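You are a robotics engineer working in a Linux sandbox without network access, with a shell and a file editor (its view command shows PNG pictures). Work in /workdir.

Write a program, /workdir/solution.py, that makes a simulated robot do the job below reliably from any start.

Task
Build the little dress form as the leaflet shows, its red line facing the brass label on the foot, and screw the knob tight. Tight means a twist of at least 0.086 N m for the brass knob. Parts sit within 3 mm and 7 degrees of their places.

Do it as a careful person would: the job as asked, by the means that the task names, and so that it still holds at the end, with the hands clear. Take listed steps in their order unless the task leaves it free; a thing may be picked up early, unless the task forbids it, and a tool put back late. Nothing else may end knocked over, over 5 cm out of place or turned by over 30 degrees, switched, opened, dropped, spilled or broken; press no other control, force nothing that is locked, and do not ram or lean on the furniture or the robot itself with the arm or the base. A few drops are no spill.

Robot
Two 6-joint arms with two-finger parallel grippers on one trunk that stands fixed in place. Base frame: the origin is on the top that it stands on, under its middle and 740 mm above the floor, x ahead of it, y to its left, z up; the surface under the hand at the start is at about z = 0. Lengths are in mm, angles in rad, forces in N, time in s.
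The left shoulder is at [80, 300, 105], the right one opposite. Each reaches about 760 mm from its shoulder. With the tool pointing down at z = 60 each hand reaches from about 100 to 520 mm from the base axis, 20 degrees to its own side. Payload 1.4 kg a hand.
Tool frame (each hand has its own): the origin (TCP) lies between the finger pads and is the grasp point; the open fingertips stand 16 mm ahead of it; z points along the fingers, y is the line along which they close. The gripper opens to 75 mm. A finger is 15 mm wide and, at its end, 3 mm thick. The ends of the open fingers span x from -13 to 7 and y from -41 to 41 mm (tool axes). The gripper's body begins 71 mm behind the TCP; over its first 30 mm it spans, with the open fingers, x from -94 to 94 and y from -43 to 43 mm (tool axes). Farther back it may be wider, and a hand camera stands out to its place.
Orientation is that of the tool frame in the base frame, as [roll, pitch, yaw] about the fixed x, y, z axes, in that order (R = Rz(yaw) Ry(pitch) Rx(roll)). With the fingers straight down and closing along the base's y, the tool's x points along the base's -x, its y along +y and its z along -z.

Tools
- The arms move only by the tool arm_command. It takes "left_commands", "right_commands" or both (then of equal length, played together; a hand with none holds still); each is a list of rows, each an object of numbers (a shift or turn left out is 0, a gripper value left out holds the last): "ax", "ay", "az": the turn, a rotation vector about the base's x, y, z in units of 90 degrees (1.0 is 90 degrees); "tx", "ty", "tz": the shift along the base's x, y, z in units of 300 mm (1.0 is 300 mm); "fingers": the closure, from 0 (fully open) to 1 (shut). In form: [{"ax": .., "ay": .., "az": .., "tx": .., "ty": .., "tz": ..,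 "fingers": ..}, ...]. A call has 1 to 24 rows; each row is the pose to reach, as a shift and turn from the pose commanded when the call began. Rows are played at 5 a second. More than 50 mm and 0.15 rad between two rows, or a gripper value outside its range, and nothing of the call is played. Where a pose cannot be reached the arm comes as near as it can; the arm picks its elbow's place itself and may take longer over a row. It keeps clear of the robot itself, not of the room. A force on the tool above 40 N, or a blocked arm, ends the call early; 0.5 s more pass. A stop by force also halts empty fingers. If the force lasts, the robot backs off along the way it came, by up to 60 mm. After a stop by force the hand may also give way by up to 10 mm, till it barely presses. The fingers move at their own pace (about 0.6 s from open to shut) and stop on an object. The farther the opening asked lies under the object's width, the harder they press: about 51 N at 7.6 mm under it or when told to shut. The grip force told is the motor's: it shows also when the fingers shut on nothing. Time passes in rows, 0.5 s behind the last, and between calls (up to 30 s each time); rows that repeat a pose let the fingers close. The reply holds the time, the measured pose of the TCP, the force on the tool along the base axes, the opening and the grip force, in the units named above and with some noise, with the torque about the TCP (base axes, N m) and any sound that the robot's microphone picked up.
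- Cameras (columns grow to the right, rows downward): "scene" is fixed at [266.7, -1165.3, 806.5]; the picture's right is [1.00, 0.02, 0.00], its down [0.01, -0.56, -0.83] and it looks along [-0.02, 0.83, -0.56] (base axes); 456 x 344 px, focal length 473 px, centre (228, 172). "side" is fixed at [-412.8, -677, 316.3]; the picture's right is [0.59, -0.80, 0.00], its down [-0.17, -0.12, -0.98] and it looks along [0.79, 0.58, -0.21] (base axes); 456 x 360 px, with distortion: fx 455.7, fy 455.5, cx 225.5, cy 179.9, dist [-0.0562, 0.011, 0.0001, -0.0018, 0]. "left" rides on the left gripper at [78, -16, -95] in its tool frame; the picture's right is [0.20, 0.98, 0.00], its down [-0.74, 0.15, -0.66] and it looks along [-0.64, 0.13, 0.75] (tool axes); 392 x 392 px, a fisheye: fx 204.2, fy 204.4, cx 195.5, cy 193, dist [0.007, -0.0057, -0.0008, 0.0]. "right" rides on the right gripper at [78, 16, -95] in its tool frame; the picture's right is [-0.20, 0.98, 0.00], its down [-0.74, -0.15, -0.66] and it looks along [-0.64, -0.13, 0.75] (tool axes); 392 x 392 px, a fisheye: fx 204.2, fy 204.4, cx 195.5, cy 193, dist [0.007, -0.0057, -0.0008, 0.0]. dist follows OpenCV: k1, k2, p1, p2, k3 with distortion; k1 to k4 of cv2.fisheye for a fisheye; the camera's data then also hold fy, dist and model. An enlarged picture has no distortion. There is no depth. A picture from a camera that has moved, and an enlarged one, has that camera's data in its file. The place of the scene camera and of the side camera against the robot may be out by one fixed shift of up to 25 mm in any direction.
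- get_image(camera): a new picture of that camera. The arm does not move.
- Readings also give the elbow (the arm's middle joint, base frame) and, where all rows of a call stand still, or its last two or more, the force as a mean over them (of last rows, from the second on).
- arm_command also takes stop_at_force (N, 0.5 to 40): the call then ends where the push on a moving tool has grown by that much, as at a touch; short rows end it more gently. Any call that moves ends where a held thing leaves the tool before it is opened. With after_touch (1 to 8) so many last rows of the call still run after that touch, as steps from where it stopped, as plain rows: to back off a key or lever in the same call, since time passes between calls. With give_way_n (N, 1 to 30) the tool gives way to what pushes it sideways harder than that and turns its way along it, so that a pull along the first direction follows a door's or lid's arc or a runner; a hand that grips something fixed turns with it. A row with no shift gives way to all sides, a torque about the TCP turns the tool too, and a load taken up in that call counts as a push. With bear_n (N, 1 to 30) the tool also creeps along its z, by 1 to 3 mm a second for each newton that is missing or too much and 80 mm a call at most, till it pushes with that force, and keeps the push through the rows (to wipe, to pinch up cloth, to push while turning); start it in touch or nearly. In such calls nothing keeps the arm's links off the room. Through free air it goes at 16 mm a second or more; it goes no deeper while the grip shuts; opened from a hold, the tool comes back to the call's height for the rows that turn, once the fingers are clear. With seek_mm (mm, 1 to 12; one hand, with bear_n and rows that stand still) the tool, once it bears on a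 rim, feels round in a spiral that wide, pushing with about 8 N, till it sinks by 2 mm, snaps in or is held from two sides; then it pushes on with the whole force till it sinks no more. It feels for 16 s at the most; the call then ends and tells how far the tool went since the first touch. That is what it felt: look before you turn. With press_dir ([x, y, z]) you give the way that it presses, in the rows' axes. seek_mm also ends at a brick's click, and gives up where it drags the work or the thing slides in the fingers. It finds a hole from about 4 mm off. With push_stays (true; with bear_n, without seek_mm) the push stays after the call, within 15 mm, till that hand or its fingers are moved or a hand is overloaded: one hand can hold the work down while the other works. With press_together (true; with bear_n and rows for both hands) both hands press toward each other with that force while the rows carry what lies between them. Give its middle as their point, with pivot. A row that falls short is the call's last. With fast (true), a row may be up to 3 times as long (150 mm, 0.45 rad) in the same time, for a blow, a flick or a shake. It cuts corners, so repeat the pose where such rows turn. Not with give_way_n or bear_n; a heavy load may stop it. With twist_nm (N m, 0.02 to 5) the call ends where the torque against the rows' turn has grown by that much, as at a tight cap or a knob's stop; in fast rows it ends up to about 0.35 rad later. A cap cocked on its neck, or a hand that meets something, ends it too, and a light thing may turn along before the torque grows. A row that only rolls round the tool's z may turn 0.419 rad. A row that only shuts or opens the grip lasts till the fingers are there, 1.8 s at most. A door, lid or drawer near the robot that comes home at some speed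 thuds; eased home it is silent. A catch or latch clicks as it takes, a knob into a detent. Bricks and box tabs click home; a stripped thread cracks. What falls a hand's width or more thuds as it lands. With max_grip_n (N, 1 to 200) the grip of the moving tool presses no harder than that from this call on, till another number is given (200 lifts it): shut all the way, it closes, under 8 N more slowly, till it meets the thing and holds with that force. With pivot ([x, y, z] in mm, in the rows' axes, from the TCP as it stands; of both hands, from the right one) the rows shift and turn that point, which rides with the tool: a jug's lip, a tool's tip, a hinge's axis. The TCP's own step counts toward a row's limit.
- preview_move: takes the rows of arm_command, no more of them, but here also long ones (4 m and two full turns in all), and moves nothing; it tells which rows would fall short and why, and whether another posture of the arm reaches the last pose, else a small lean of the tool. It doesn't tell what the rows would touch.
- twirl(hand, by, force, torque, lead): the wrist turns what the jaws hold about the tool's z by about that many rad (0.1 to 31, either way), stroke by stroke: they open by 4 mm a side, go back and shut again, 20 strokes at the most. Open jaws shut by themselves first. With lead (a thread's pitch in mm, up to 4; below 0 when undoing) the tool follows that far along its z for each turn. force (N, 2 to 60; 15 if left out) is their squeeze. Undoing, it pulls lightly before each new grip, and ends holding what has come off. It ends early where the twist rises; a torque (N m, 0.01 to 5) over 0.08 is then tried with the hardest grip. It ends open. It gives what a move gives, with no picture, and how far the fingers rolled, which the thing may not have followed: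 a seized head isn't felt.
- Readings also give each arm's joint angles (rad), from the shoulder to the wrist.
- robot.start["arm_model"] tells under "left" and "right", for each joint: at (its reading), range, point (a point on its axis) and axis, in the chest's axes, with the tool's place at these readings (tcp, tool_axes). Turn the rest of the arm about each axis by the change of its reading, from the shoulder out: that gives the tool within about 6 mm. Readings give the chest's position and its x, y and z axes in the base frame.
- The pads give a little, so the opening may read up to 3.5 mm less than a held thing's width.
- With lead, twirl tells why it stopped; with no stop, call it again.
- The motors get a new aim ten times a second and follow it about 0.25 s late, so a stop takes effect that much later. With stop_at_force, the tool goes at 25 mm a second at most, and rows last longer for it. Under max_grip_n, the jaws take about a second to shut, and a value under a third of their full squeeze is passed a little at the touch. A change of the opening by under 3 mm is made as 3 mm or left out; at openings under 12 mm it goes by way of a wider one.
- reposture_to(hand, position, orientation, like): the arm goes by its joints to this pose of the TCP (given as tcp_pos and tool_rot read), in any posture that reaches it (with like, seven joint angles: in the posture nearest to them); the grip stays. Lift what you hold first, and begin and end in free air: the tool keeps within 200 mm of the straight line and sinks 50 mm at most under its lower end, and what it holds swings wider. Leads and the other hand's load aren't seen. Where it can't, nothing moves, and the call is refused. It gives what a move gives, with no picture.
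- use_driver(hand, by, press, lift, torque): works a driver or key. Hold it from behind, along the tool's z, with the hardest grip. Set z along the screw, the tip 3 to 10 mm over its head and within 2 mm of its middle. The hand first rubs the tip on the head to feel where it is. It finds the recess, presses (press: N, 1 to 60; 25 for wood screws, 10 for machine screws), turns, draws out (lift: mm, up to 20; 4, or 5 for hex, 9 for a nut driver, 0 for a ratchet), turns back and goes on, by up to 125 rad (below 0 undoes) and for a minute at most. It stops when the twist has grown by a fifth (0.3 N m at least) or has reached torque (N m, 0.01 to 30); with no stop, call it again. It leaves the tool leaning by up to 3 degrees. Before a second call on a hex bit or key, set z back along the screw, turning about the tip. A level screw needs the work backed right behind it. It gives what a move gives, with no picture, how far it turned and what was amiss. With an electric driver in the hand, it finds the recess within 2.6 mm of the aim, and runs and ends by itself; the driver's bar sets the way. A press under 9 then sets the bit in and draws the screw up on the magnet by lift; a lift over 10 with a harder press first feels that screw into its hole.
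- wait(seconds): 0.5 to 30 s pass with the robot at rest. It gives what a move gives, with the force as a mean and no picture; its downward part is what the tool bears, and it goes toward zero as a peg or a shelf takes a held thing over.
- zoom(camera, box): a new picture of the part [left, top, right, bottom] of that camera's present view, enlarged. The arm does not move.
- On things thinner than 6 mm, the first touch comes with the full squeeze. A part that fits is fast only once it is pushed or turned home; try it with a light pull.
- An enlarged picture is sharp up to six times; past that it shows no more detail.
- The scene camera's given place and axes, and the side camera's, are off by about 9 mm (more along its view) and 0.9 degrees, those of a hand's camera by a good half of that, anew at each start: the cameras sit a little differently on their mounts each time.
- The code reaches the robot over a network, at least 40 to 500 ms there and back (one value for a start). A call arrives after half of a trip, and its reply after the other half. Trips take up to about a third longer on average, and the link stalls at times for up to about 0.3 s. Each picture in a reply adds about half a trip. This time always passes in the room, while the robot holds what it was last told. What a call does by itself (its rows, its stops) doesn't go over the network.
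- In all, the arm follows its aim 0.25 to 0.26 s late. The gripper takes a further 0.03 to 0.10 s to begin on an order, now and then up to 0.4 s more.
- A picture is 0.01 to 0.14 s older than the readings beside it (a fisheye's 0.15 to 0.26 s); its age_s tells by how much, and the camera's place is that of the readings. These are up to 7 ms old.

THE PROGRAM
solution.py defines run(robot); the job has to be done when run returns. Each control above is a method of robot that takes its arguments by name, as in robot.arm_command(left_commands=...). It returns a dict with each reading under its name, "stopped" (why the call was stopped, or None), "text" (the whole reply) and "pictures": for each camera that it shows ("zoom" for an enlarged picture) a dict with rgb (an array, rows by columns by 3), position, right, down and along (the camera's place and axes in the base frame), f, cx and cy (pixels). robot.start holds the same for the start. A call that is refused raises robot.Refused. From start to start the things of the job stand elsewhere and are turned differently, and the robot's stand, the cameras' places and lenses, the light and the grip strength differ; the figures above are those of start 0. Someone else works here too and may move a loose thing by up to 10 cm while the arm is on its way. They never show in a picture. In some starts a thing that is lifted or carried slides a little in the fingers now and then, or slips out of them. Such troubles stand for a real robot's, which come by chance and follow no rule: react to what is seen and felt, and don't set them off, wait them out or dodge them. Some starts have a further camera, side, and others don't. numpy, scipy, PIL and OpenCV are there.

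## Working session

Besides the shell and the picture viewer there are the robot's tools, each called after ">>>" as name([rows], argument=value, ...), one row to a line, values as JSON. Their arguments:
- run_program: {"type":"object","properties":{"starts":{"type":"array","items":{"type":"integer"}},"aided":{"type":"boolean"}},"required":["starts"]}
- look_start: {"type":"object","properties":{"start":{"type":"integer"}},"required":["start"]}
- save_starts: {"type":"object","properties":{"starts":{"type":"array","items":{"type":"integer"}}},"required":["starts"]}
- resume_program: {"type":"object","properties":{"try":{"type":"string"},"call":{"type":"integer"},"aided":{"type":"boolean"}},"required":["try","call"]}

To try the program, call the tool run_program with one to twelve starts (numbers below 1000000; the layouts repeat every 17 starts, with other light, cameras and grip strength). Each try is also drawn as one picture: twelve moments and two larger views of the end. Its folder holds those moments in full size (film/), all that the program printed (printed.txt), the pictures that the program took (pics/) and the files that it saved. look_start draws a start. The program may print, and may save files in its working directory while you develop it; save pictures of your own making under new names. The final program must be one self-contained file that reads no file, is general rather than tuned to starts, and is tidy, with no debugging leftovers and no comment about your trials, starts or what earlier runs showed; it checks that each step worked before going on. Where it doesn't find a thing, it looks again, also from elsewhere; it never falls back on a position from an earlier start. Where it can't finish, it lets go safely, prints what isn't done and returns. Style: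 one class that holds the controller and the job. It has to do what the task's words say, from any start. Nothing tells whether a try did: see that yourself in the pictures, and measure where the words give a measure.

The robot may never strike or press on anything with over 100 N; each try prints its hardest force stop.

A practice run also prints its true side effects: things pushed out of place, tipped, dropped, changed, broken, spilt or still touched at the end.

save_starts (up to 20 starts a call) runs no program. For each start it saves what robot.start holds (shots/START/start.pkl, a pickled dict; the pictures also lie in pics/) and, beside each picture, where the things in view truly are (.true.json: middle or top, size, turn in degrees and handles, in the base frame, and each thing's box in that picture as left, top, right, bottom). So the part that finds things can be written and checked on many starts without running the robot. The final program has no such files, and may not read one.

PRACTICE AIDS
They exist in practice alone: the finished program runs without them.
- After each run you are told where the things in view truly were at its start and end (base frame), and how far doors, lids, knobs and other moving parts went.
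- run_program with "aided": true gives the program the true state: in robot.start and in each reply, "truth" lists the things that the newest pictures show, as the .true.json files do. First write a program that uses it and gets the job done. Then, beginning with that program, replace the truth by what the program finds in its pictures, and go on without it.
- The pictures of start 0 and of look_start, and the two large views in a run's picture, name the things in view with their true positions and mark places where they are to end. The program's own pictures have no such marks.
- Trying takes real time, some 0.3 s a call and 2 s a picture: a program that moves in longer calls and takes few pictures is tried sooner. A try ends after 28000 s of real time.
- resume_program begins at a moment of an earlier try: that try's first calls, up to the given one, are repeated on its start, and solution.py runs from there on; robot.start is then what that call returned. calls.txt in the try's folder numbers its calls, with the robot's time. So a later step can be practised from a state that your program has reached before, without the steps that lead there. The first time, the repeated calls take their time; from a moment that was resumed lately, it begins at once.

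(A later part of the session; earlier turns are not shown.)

>>> run_program(starts=[1024,1025,1026,1027,1028,1029,1030,1031,1032,1033,1034,1035])

```text
start 1024: the program ran to its end; ended at 2005 s after 1310 calls; force stops 0; side effects: none; picture: runs/080_start1024/film.png
truly, at the start (base frame, mm): iron foot middle [407.0, 90.0, 42.0], turned 19.0 degrees; felt ring middle [147.0, 117.0, 9.0], turned -154.0 degrees; turned sleeve middle [151.0, 285.0, 18.0], turned 150.0 degrees; oval plate middle [277.0, -310.0, 11.0], turned -59.0 degrees; seat section middle [306.0, 466.0, 18.0], turned -7.0 degrees; hip section middle [422.0, -250.0, 19.0], turned 178.0 degrees; waist section middle [314.0, 335.0, 18.0], turned 41.0 degrees; midriff section middle [267.0, -198.0, 18.0], turned 110.0 degrees; bust section middle [255.0, 191.0, 20.0], turned -88.0 degrees; shoulder section middle [281.0, -68.0, 36.0], turned -16.0 degrees; neck section middle [236.0, 18.0, 9.0], turned 104.0 degrees; neck disc middle [121.0, 450.0, 5.0], turned 112.0 degrees; brass knob middle [181.0, -111.0, 11.0], turned -153.0 degrees; leaflet middle [613.0, 392.0, 133.0], turned -88.0 degrees; figure card middle [625.0, -128.0, 120.0], turned -90.0 degrees
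truly, at the end (base frame, mm): iron foot middle [407.0, 90.0, 42.0], turned 19.0 degrees; felt ring middle [408.0, 91.0, 29.0], turned 172.0 degrees; turned sleeve middle [407.0, 90.0, 56.0], turned 73.0 degrees; oval plate middle [408.0, 90.0, 85.0], turned 20.0 degrees; seat section middle [406.0, 92.0, 104.0], turned 20.0 degrees; hip section middle [406.0, 92.0, 131.0], turned 18.0 degrees; waist section middle [406.0, 91.0, 158.0], turned 19.0 degrees; midriff section middle [407.0, 90.0, 184.0], turned 19.0 degrees; bust section middle [407.0, 88.0, 212.0], turned 20.0 degrees; shoulder section middle [407.0, 89.0, 258.0], turned 20.0 degrees; neck section middle [406.0, 91.0, 262.0], turned 133.0 degrees; neck disc middle [406.0, 91.0, 276.0], turned 21.0 degrees; brass knob middle [406.0, 91.0, 295.0], turned -152.0 degrees
Seeking the sleeve again: it has left the hand.
Seeking the hip again: it has left the hand.
Done: knob at 0.25 N m, sections within 0.6 mm and 1.3 degrees.

start 1025: the program ran to its end; ended at 2081 s after 1253 calls; force stops 0; side effects: none; picture: runs/080_start1025/film.png
truly, at the start (base frame, mm): iron foot middle [440.0, -38.0, 42.0], turned -46.0 degrees; felt ring middle [194.0, -282.0, 9.0], turned -102.0 degrees; turned sleeve middle [135.0, 182.0, 18.0], turned -23.0 degrees; oval plate middle [159.0, -116.0, 11.0], turned -134.0 degrees; seat section middle [299.0, 393.0, 18.0], turned 83.0 degrees; hip section middle [601.0, -390.0, 19.0], turned -168.0 degrees; waist section middle [445.0, 163.0, 18.0], turned -65.0 degrees; midriff section middle [429.0, -223.0, 18.0], turned 180.0 degrees; bust section middle [330.0, 254.0, 20.0], turned -43.0 degrees; shoulder section middle [244.0, 116.0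, 36.0], turned -145.0 degrees; neck section middle [279.0, -73.0, 9.0], turned -85.0 degrees; neck disc middle [332.0, 134.0, 5.0], turned 148.0 degrees; brass knob middle [481.0, -310.0, 11.0], turned 143.0 degrees; leaflet middle [649.0, 311.0, 133.0], turned -91.0 degrees; figure card middle [654.0, -206.0, 120.0], turned -91.0 degrees
truly, at the end (base frame, mm): iron foot middle [440.0, -38.0, 42.0], turned -46.0 degrees; felt ring middle [441.0, -38.0, 29.0], turned 38.0 degrees; turned sleeve middle [440.0, -38.0, 56.0], turned -47.0 degrees; oval plate middle [440.0, -37.0, 85.0], turned -45.0 degrees; seat section middle [442.0, -36.0, 104.0], turned -45.0 degrees; hip section middle [442.0, -36.0, 131.0], turned -47.0 degrees; waist section middle [441.0, -37.0, 158.0], turned -45.0 degrees; midriff section middle [440.0, -38.0, 184.0], turned -46.0 degrees; bust section middle [439.0, -40.0, 212.0], turned -46.0 degrees; shoulder section middle [440.0, -39.0, 258.0], turned -46.0 degrees; neck section middle [441.0, -38.0, 262.0], turned -97.0 degrees; neck disc middle [442.0, -38.0, 276.0], turned -86.0 degrees; brass knob middle [441.0, -38.0, 295.0], turned -166.0 degrees
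Seeking the plate again: it may have moved.
Done: knob at 0.15 N m, sections within 0.5 mm and 1.0 degrees.

start 1026: the program ran to its end; ended at 1917 s after 1266 calls; force stops 0; side effects: none; picture: runs/080_start1026/film.png
truly, at the start (base frame, mm): iron foot middle [185.0, 157.0, 42.0], turned -109.0 degrees; felt ring middle [450.0, -308.0, 9.0], turned 133.0 degrees; turned sleeve middle [338.0, 217.0, 18.0], turned -93.0 degrees; oval plate middle [404.0, 91.0, 11.0], turned 40.0 degrees; seat section middle [486.0, 369.0, 18.0], turned 82.0 degrees; hip section middle [411.0, -23.0, 19.0], turned 135.0 degrees; waist section middle [564.0, 42.0, 18.0], turned 160.0 degrees; midriff section middle [333.0, -195.0, 18.0], turned 159.0 degrees; bust section middle [415.0, 519.0, 20.0], turned -153.0 degrees; shoulder section middle [166.0, -152.0, 36.0], turned -78.0 degrees; neck section middle [314.0, 66.0, 9.0], turned -23.0 degrees; neck disc middle [206.0, 315.0, 5.0], turned 23.0 degrees; brass knob middle [385.0, 236.0, 11.0], turned 5.0 degrees; leaflet middle [661.0, 441.0, 133.0], turned -90.0 degrees; figure card middle [668.0, -138.0, 120.0], turned -93.0 degrees
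truly, at the end (base frame, mm): iron foot middle [185.0, 157.0, 42.0], turned -109.0 degrees; felt ring middle [185.0, 158.0, 29.0], turned -147.0 degrees; turned sleeve middle [185.0, 158.0, 56.0], turned -75.0 degrees; oval plate middle [185.0, 157.0, 85.0], turned 69.0 degrees; seat section middle [187.0, 156.0, 104.0], turned -110.0 degrees; hip section middle [187.0, 156.0, 131.0], turned -112.0 degrees; waist section middle [186.0, 157.0, 158.0], turned -110.0 degrees; midriff section middle [185.0, 157.0, 184.0], turned -109.0 degrees; bust section middle [183.0, 158.0, 212.0], turned -109.0 degrees; shoulder section middle [184.0, 157.0, 258.0], turned -107.0 degrees; neck section middle [186.0, 157.0, 262.0], turned 34.0 degrees; neck disc middle [187.0, 157.0, 276.0], turned 112.0 degrees; brass knob middle [186.0, 157.0, 295.0], turned -136.0 degrees
Done: knob at 0.17 N m, sections within 1.1 mm and 3.1 degrees.

start 1027: the program ran to its end; ended at 1825 s after 1333 calls; force stops 0; side effects: none; picture: runs/080_start1027/film.png
truly, at the start (base frame, mm): iron foot middle [379.0, 25.0, 42.0], turned 87.0 degrees; felt ring middle [518.0, 48.0, 9.0], turned -86.0 degrees; turned sleeve middle [196.0, 271.0, 18.0], turned 68.0 degrees; oval plate middle [227.0, -35.0, 11.0], turned 61.0 degrees; seat section middle [502.0, 158.0, 18.0], turned 81.0 degrees; hip section middle [451.0, -325.0, 19.0], turned 23.0 degrees; waist section middle [236.0, 106.0, 18.0], turned -147.0 degrees; midriff section middle [81.0, -141.0, 18.0], turned -165.0 degrees; bust section middle [336.0, 485.0, 20.0], turned -116.0 degrees; shoulder section middle [357.0, -220.0, 36.0], turned -91.0 degrees; neck section middle [428.0, 244.0, 9.0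], turned -142.0 degrees; neck disc middle [364.0, 206.0, 5.0], turned -179.0 degrees; brass knob middle [460.0, -110.0, 11.0], turned -17.0 degrees; leaflet middle [654.0, 346.0, 133.0], turned -91.0 degrees; figure card middle [640.0, -158.0, 120.0], turned -88.0 degrees
truly, at the end (base frame, mm): iron foot middle [379.0, 25.0, 42.0], turned 87.0 degrees; felt ring middle [379.0, 25.0, 29.0], turned -98.0 degrees; turned sleeve middle [379.0, 25.0, 56.0], turned 45.0 degrees; oval plate middle [379.0, 25.0, 85.0], turned 88.0 degrees; seat section middle [377.0, 25.0, 104.0], turned 88.0 degrees; hip section middle [377.0, 24.0, 131.0], turned 86.0 degrees; waist section middle [378.0, 24.0, 158.0], turned 86.0 degrees; midriff section middle [380.0, 24.0, 184.0], turned 86.0 degrees; bust section middle [382.0, 24.0, 212.0], turned 87.0 degrees; shoulder section middle [382.0, 24.0, 258.0], turned 86.0 degrees; neck section middle [380.0, 24.0, 262.0], turned -172.0 degrees; neck disc middle [379.0, 24.0, 276.0], turned -170.0 degrees; brass knob middle [380.0, 24.0, 295.0], turned 108.0 degrees
Done: knob at 0.15 N m, sections within 0.7 mm and 2.0 degrees.

start 1028: the program ran to its end; ended at 2332 s after 1510 calls; force stops 0; side effects: none; picture: runs/080_start1028/film.png
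truly, at the start (base frame, mm): iron foot middle [401.0, 4.0, 42.0], turned -15.0 degrees; felt ring middle [181.0, 41.0, 9.0], turned 29.0 degrees; turned sleeve middle [143.0, 381.0, 18.0], turned 102.0 degrees; oval plate middle [293.0, -266.0, 11.0], turned 88.0 degrees; seat section middle [447.0, 481.0, 18.0], turned -51.0 degrees; hip section middle [445.0, -144.0, 19.0], turned -36.0 degrees; waist section middle [472.0, 236.0, 18.0], turned -173.0 degrees; midriff section middle [205.0, -212.0, 18.0], turned -100.0 degrees; bust section middle [575.0, 90.0, 20.0], turned -172.0 degrees; shoulder section middle [236.0, 183.0, 36.0], turned -178.0 degrees; neck section middle [342.0, 401.0, 9.0], turned -161.0 degrees; neck disc middle [252.0, 468.0, 5.0], turned -81.0 degrees; brass knob middle [317.0, 193.0, 11.0], turned 154.0 degrees; leaflet middle [644.0, 445.0, 133.0], turned -92.0 degrees; figure card middle [662.0, -143.0, 120.0], turned -93.0 degrees
truly, at the end (base frame, mm): iron foot middle [469.0, -14.0, 42.0], turned -16.0 degrees; felt ring middle [469.0, -14.0, 29.0], turned -5.0 degrees; turned sleeve middle [469.0, -14.0, 56.0], turned 28.0 degrees; oval plate middle [469.0, -14.0, 85.0], turned -15.0 degrees; seat section middle [469.0, -11.0, 104.0], turned -15.0 degrees; hip section middle [469.0, -11.0, 131.0], turned -17.0 degrees; waist section middle [468.0, -12.0, 158.0], turned -18.0 degrees; midriff section middle [468.0, -14.0, 184.0], turned -17.0 degrees; bust section middle [468.0, -16.0, 212.0], turned -16.0 degrees; shoulder section middle [468.0, -15.0, 258.0], turned -16.0 degrees; neck section middle [468.0, -13.0, 262.0], turned 146.0 degrees; neck disc middle [468.0, -13.0, 276.0], turned -152.0 degrees; brass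 knob middle [469.0, -13.0, 295.0], turned 116.0 degrees
Seeking the foot again: it may have moved.
Done: knob at 0.18 N m, sections within 0.9 mm and 1.5 degrees.

start 1029: the program ran to its end; ended at 1763 s after 1211 calls; force stops 0; side effects: none; picture: runs/080_start1029/film.png
truly, at the start (base frame, mm): iron foot middle [318.0, -103.0, 42.0], turned 5.0 degrees; felt ring middle [149.0, -372.0, 9.0], turned -1.0 degrees; turned sleeve middle [430.0, -61.0, 18.0], turned 61.0 degrees; oval plate middle [453.0, -164.0, 11.0], turned -78.0 degrees; seat section middle [344.0, 318.0, 18.0], turned 79.0 degrees; hip section middle [502.0, -285.0, 19.0], turned 102.0 degrees; waist section middle [342.0, 209.0, 18.0], turned 164.0 degrees; midriff section middle [420.0, -469.0, 18.0], turned 27.0 degrees; bust section middle [119.0, 146.0, 20.0], turned 149.0 degrees; shoulder section middle [379.0, -303.0, 36.0], turned -97.0 degrees; neck section middle [161.0, -55.0, 9.0], turned 106.0 degrees; neck disc middle [330.0, 34.0, 5.0], turned 172.0 degrees; brass knob middle [393.0, 107.0, 11.0], turned -86.0 degrees; leaflet middle [653.0, 226.0, 133.0], turned -90.0 degrees; figure card middle [658.0, -186.0, 120.0], turned -86.0 degrees
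truly, at the end (base frame, mm): iron foot middle [318.0, -103.0, 42.0], turned 5.0 degrees; felt ring middle [319.0, -103.0, 29.0], turned -63.0 degrees; turned sleeve middle [318.0, -102.0, 56.0], turned 55.0 degrees; oval plate middle [318.0, -102.0, 85.0], turned -176.0 degrees; seat section middle [318.0, -101.0, 104.0], turned 3.0 degrees; hip section middle [318.0, -101.0, 131.0], turned 1.0 degrees; waist section middle [318.0, -101.0, 158.0], turned 3.0 degrees; midriff section middle [317.0, -104.0, 184.0], turned 5.0 degrees; bust section middle [317.0, -106.0, 212.0], turned 5.0 degrees; shoulder section middle [317.0, -105.0, 258.0], turned 5.0 degrees; neck section middle [318.0, -103.0, 262.0], turned 53.0 degrees; neck disc middle [316.0, -103.0, 276.0], turned 177.0 degrees; brass knob middle [317.0, -103.0, 295.0], turned 102.0 degrees
Seeking the waist again: it may have moved.
Done: knob at 0.15 N m, sections within 1.7 mm and 2.6 degrees.

start 1030: the program ran to its end; ended at 2969 s after 1544 calls; force stops 0; side effects: none; picture: runs/080_start1030/film.png
truly, at the start (base frame, mm): iron foot middle [134.0, 128.0, 42.0], turned -157.0 degrees; felt ring middle [330.0, -180.0, 9.0], turned -92.0 degrees; turned sleeve middle [267.0, 74.0, 18.0], turned -105.0 degrees; oval plate middle [372.0, -41.0, 11.0], turned -35.0 degrees; seat section middle [244.0, 582.0, 18.0], turned -34.0 degrees; hip section middle [438.0, -158.0, 19.0], turned -77.0 degrees; waist section middle [273.0, 269.0, 18.0], turned -77.0 degrees; midriff section middle [342.0, 110.0, 18.0], turned 116.0 degrees; bust section middle [421.0, 450.0, 20.0], turned 180.0 degrees; shoulder section middle [182.0, -29.0, 36.0], turned -55.0 degrees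; neck section middle [424.0, 114.0, 9.0], turned -75.0 degrees; neck disc middle [160.0, 255.0, 5.0], turned -74.0 degrees; brass knob middle [482.0, 83.0, 11.0], turned -145.0 degrees; leaflet middle [609.0, 470.0, 133.0], turned -90.0 degrees; figure card middle [620.0, -58.0, 120.0], turned -90.0 degrees
truly, at the end (base frame, mm): iron foot middle [134.0, 128.0, 42.0], turned -158.0 degrees; felt ring middle [134.0, 128.0, 29.0], turned -31.0 degrees; turned sleeve middle [134.0, 128.0, 56.0], turned -102.0 degrees; oval plate middle [134.0, 128.0, 85.0], turned 24.0 degrees; seat section middle [135.0, 126.0, 104.0], turned -154.0 degrees; hip section middle [135.0, 126.0, 131.0], turned -156.0 degrees; waist section middle [135.0, 127.0, 158.0], turned -157.0 degrees; midriff section middle [134.0, 128.0, 184.0], turned -158.0 degrees; bust section middle [132.0, 130.0, 212.0], turned -158.0 degrees; shoulder section middle [133.0, 129.0, 258.0], turned -157.0 degrees; neck section middle [133.0, 128.0, 262.0], turned -110.0 degrees; neck disc middle [134.0, 127.0, 276.0], turned -92.0 degrees; brass knob middle [134.0, 127.0, 295.0], turned -101.0 degrees
Seeking the waist again: it has left the hand.
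Done: knob at 0.22 N m, sections within 1.1 mm and 2.5 degrees.

start 1031: the program ran to its end; ended at 1950 s after 1362 calls; force stops 0; side effects: none; picture: runs/080_start1031/film.png
truly, at the start (base frame, mm): iron foot middle [325.0, -13.0, 42.0], turned -88.0 degrees; felt ring middle [316.0, -376.0, 9.0], turned 156.0 degrees; turned sleeve middle [148.0, 212.0, 18.0], turned 122.0 degrees; oval plate middle [409.0, -238.0, 11.0], turned 86.0 degrees; seat section middle [267.0, 452.0, 18.0], turned 150.0 degrees; hip section middle [307.0, -169.0, 19.0], turned -179.0 degrees; waist section middle [186.0, 117.0, 18.0], turned 145.0 degrees; midriff section middle [519.0, -9.0, 18.0], turned -143.0 degrees; bust section middle [424.0, 309.0, 20.0], turned -79.0 degrees; shoulder section middle [182.0, -77.0, 36.0], turned 91.0 degrees; neck section middle [339.0, 255.0, 9.0], turned 159.0 degrees; neck disc middle [382.0, 82.0, 5.0], turned -5.0 degrees; brass knob middle [430.0, 150.0, 11.0], turned -17.0 degrees; figure card middle [550.0, -241.0, 120.0], turned -90.0 degrees; leaflet middle [579.0, 297.0, 133.0], turned -88.0 degrees
truly, at the end (base frame, mm): iron foot middle [325.0, -13.0, 42.0], turned -88.0 degrees; felt ring middle [325.0, -13.0, 29.0], turned -133.0 degrees; turned sleeve middle [325.0, -13.0, 56.0], turned 76.0 degrees; oval plate middle [324.0, -13.0, 85.0], turned 92.0 degrees; seat section middle [326.0, -13.0, 104.0], turned -88.0 degrees; hip section middle [326.0, -13.0, 131.0], turned -90.0 degrees; waist section middle [325.0, -13.0, 158.0], turned -90.0 degrees; midriff section middle [323.0, -13.0, 184.0], turned -88.0 degrees; bust section middle [320.0, -13.0, 212.0], turned -88.0 degrees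; shoulder section middle [322.0, -12.0, 258.0], turned -89.0 degrees; neck section middle [323.0, -12.0, 262.0], turned 114.0 degrees; neck disc middle [323.0, -12.0, 276.0], turned -22.0 degrees; brass knob middle [324.0, -12.0, 295.0], turned -135.0 degrees
Seeking the waist again: it may have moved.
Done: knob at 0.16 N m, sections within 1.4 mm and 1.6 degrees.

start 1032: the program ran to its end; ended at 1851 s after 1374 calls; force stops 0; side effects: none; picture: runs/080_start1032/film.png
truly, at the start (base frame, mm): iron foot middle [184.0, -38.0, 42.0], turned 40.0 degrees; felt ring middle [399.0, -31.0, 9.0], turned 1.0 degrees; turned sleeve middle [241.0, 135.0, 18.0], turned 38.0 degrees; oval plate middle [31.0, -118.0, 11.0], turned 101.0 degrees; seat section middle [241.0, 423.0, 18.0], turned -95.0 degrees; hip section middle [177.0, -370.0, 19.0], turned 145.0 degrees; waist section middle [340.0, 207.0, 18.0], turned -132.0 degrees; midriff section middle [362.0, -274.0, 18.0], turned 52.0 degrees; bust section middle [335.0, 328.0, 20.0], turned -118.0 degrees; shoulder section middle [204.0, -184.0, 36.0], turned 9.0 degrees; neck section middle [105.0, 144.0, 9.0], turned -83.0 degrees; neck disc middle [334.0, 96.0, 5.0], turned 69.0 degrees; brass knob middle [386.0, -115.0, 11.0], turned 68.0 degrees; leaflet middle [559.0, 320.0, 133.0], turned -90.0 degrees; figure card middle [567.0, -195.0, 120.0], turned -92.0 degrees
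truly, at the end (base frame, mm): iron foot middle [184.0, -38.0, 42.0], turned 40.0 degrees; turned sleeve middle [184.0, -38.0, 56.0], turned 34.0 degrees; oval plate middle [184.0, -38.0, 85.0], turned -139.0 degrees; seat section middle [182.0, -37.0, 104.0], turned 42.0 degrees; hip section middle [183.0, -36.0, 131.0], turned 40.0 degrees; waist section middle [183.0, -37.0, 158.0], turned 38.0 degrees; midriff section middle [185.0, -39.0, 184.0], turned 37.0 degrees; bust section middle [186.0, -40.0, 212.0], turned 37.0 degrees; shoulder section middle [186.0, -40.0, 258.0], turned 38.0 degrees; neck section middle [186.0, -38.0, 262.0], turned -119.0 degrees; neck disc middle [184.0, -38.0, 276.0], turned 60.0 degrees; brass knob middle [185.0, -38.0, 295.0], turned 111.0 degrees
Seeking the knob again: it may have moved.
Done: knob at 0.19 N m, sections within 0.9 mm and 2.0 degrees.

start 1033: the program ran to its end; ended at 2200 s after 1363 calls; force stops 0; side effects: none; picture: runs/080_start1033/film.png
truly, at the start (base frame, mm): iron foot middle [298.0, 233.0, 42.0], turned -90.0 degrees; felt ring middle [233.0, 15.0, 9.0], turned -71.0 degrees; turned sleeve middle [459.0, 181.0, 18.0], turned 88.0 degrees; oval plate middle [402.0, 84.0, 11.0], turned 103.0 degrees; seat section middle [361.0, 446.0, 18.0], turned -113.0 degrees; hip section middle [132.0, 43.0, 19.0], turned 32.0 degrees; waist section middle [483.0, 303.0, 18.0], turned 51.0 degrees; midriff section middle [260.0, -226.0, 18.0], turned -131.0 degrees; bust section middle [482.0, 444.0, 20.0], turned -92.0 degrees; shoulder section middle [487.0, -88.0, 36.0], turned 2.0 degrees; neck section middle [309.0, 338.0, 9.0], turned 100.0 degrees; neck disc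 middle [198.0, 313.0, 5.0], turned 162.0 degrees; brass knob middle [510.0, 85.0, 11.0], turned 115.0 degrees; leaflet middle [659.0, 420.0, 133.0], turned -90.0 degrees; figure card middle [668.0, -142.0, 120.0], turned -93.0 degrees
truly, at the end (base frame, mm): iron foot middle [298.0, 233.0, 42.0], turned -90.0 degrees; felt ring middle [298.0, 233.0, 29.0], turned -26.0 degrees; turned sleeve middle [297.0, 233.0, 56.0], turned 88.0 degrees; oval plate middle [297.0, 233.0, 85.0], turned 88.0 degrees; seat section middle [299.0, 232.0, 104.0], turned -92.0 degrees; hip section middle [299.0, 232.0, 131.0], turned -94.0 degrees; waist section middle [298.0, 232.0, 158.0], turned -92.0 degrees; midriff section middle [296.0, 232.0, 184.0], turned -91.0 degrees; bust section middle [294.0, 232.0, 212.0], turned -91.0 degrees; shoulder section middle [295.0, 232.0, 258.0], turned -89.0 degrees; neck section middle [298.0, 233.0, 262.0], turned 139.0 degrees; neck disc middle [298.0, 232.0, 276.0], turned -78.0 degrees; brass knob middle [297.0, 232.0, 295.0], turned 130.0 degrees
Seeking the plate again: it may have moved.
Done: knob at 0.16 N m, sections within 1.1 mm and 3.9 degrees.

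start 1034: the program ran to its end; ended at 2353 s after 1425 calls; force stops 0; side effects: none; picture: runs/080_start1034/film.png
truly, at the start (base frame, mm): iron foot middle [392.0, 109.0, 42.0], turned 81.0 degrees; felt ring middle [175.0, 79.0, 9.0], turned -136.0 degrees; turned sleeve middle [479.0, -9.0, 18.0], turned -49.0 degrees; oval plate middle [259.0, -217.0, 11.0], turned -134.0 degrees; seat section middle [387.0, 436.0, 18.0], turned 118.0 degrees; hip section middle [403.0, -275.0, 19.0], turned -78.0 degrees; waist section middle [204.0, 191.0, 18.0], turned 70.0 degrees; midriff section middle [464.0, -88.0, 18.0], turned 176.0 degrees; bust section middle [268.0, 364.0, 20.0], turned -109.0 degrees; shoulder section middle [294.0, -47.0, 36.0], turned -25.0 degrees; neck section middle [424.0, 230.0, 9.0], turned 68.0 degrees; neck disc middle [410.0, 319.0, 5.0], turned -122.0 degrees; brass knob middle [523.0, 221.0, 11.0], turned -39.0 degrees; leaflet middle [571.0, 523.0, 133.0], turned -89.0 degrees; figure card middle [634.0, -91.0, 120.0], turned -91.0 degrees
truly, at the end (base frame, mm): iron foot middle [392.0, 109.0, 42.0], turned 81.0 degrees; felt ring middle [392.0, 110.0, 29.0], turned -164.0 degrees; turned sleeve middle [392.0, 109.0, 56.0], turned -32.0 degrees; oval plate middle [392.0, 109.0, 85.0], turned -101.0 degrees; seat section middle [389.0, 109.0, 104.0], turned 79.0 degrees; hip section middle [389.0, 109.0, 131.0], turned 77.0 degrees; waist section middle [390.0, 109.0, 158.0], turned 78.0 degrees; midriff section middle [392.0, 108.0, 184.0], turned 79.0 degrees; bust section middle [394.0, 108.0, 212.0], turned 79.0 degrees; shoulder section middle [393.0, 108.0, 258.0], turned 81.0 degrees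; neck section middle [392.0, 108.0, 262.0], turned 53.0 degrees; neck disc middle [391.0, 109.0, 276.0], turned -114.0 degrees; brass knob middle [391.0, 109.0, 295.0], turned -166.0 degrees
Done: knob at 0.15 N m, sections within 1.4 mm and 3.7 degrees.

start 1035: the program ran to its end; ended at 1816 s after 1333 calls; force stops 0; side effects: none; picture: runs/080_start1035/film.png
truly, at the start (base frame, mm): iron foot middle [274.0, 119.0, 42.0], turned -2.0 degrees; felt ring middle [117.0, 68.0, 9.0], turned 39.0 degrees; turned sleeve middle [452.0, 278.0, 18.0], turned 31.0 degrees; oval plate middle [446.0, -287.0, 11.0], turned -118.0 degrees; seat section middle [336.0, 309.0, 18.0], turned -57.0 degrees; hip section middle [301.0, -14.0, 19.0], turned -163.0 degrees; waist section middle [424.0, -26.0, 18.0], turned -179.0 degrees; midriff section middle [229.0, -156.0, 18.0], turned 15.0 degrees; bust section middle [408.0, 437.0, 20.0], turned -94.0 degrees; shoulder section middle [217.0, -359.0, 36.0], turned 6.0 degrees; neck section middle [205.0, 13.0, 9.0], turned 135.0 degrees; neck disc middle [439.0, 129.0, 5.0], turned -165.0 degrees; brass knob middle [329.0, -89.0, 11.0], turned -165.0 degrees; leaflet middle [605.0, 363.0, 133.0], turned -90.0 degrees; figure card middle [611.0, -60.0, 120.0], turned -86.0 degrees
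truly, at the end (base frame, mm): iron foot middle [274.0, 119.0, 42.0], turned -2.0 degrees; felt ring middle [274.0, 119.0, 29.0], turned 32.0 degrees; turned sleeve middle [275.0, 118.0, 56.0], turned -5.0 degrees; oval plate middle [274.0, 118.0, 85.0], turned 177.0 degrees; seat section middle [274.0, 120.0, 104.0], turned -3.0 degrees; hip section middle [275.0, 120.0, 131.0], turned -5.0 degrees; waist section middle [275.0, 119.0, 158.0], turned -4.0 degrees; midriff section middle [275.0, 117.0, 184.0], turned -4.0 degrees; bust section middle [275.0, 115.0, 212.0], turned -3.0 degrees; shoulder section middle [275.0, 116.0, 258.0], turned -3.0 degrees; neck section middle [275.0, 118.0, 262.0], turned 164.0 degrees; neck disc middle [275.0, 117.0, 276.0], turned -65.0 degrees; brass knob middle [275.0, 118.0, 295.0], turned -149.0 degrees
Done: knob at 0.24 N m, sections within 0.9 mm and 3.3 degrees.
```

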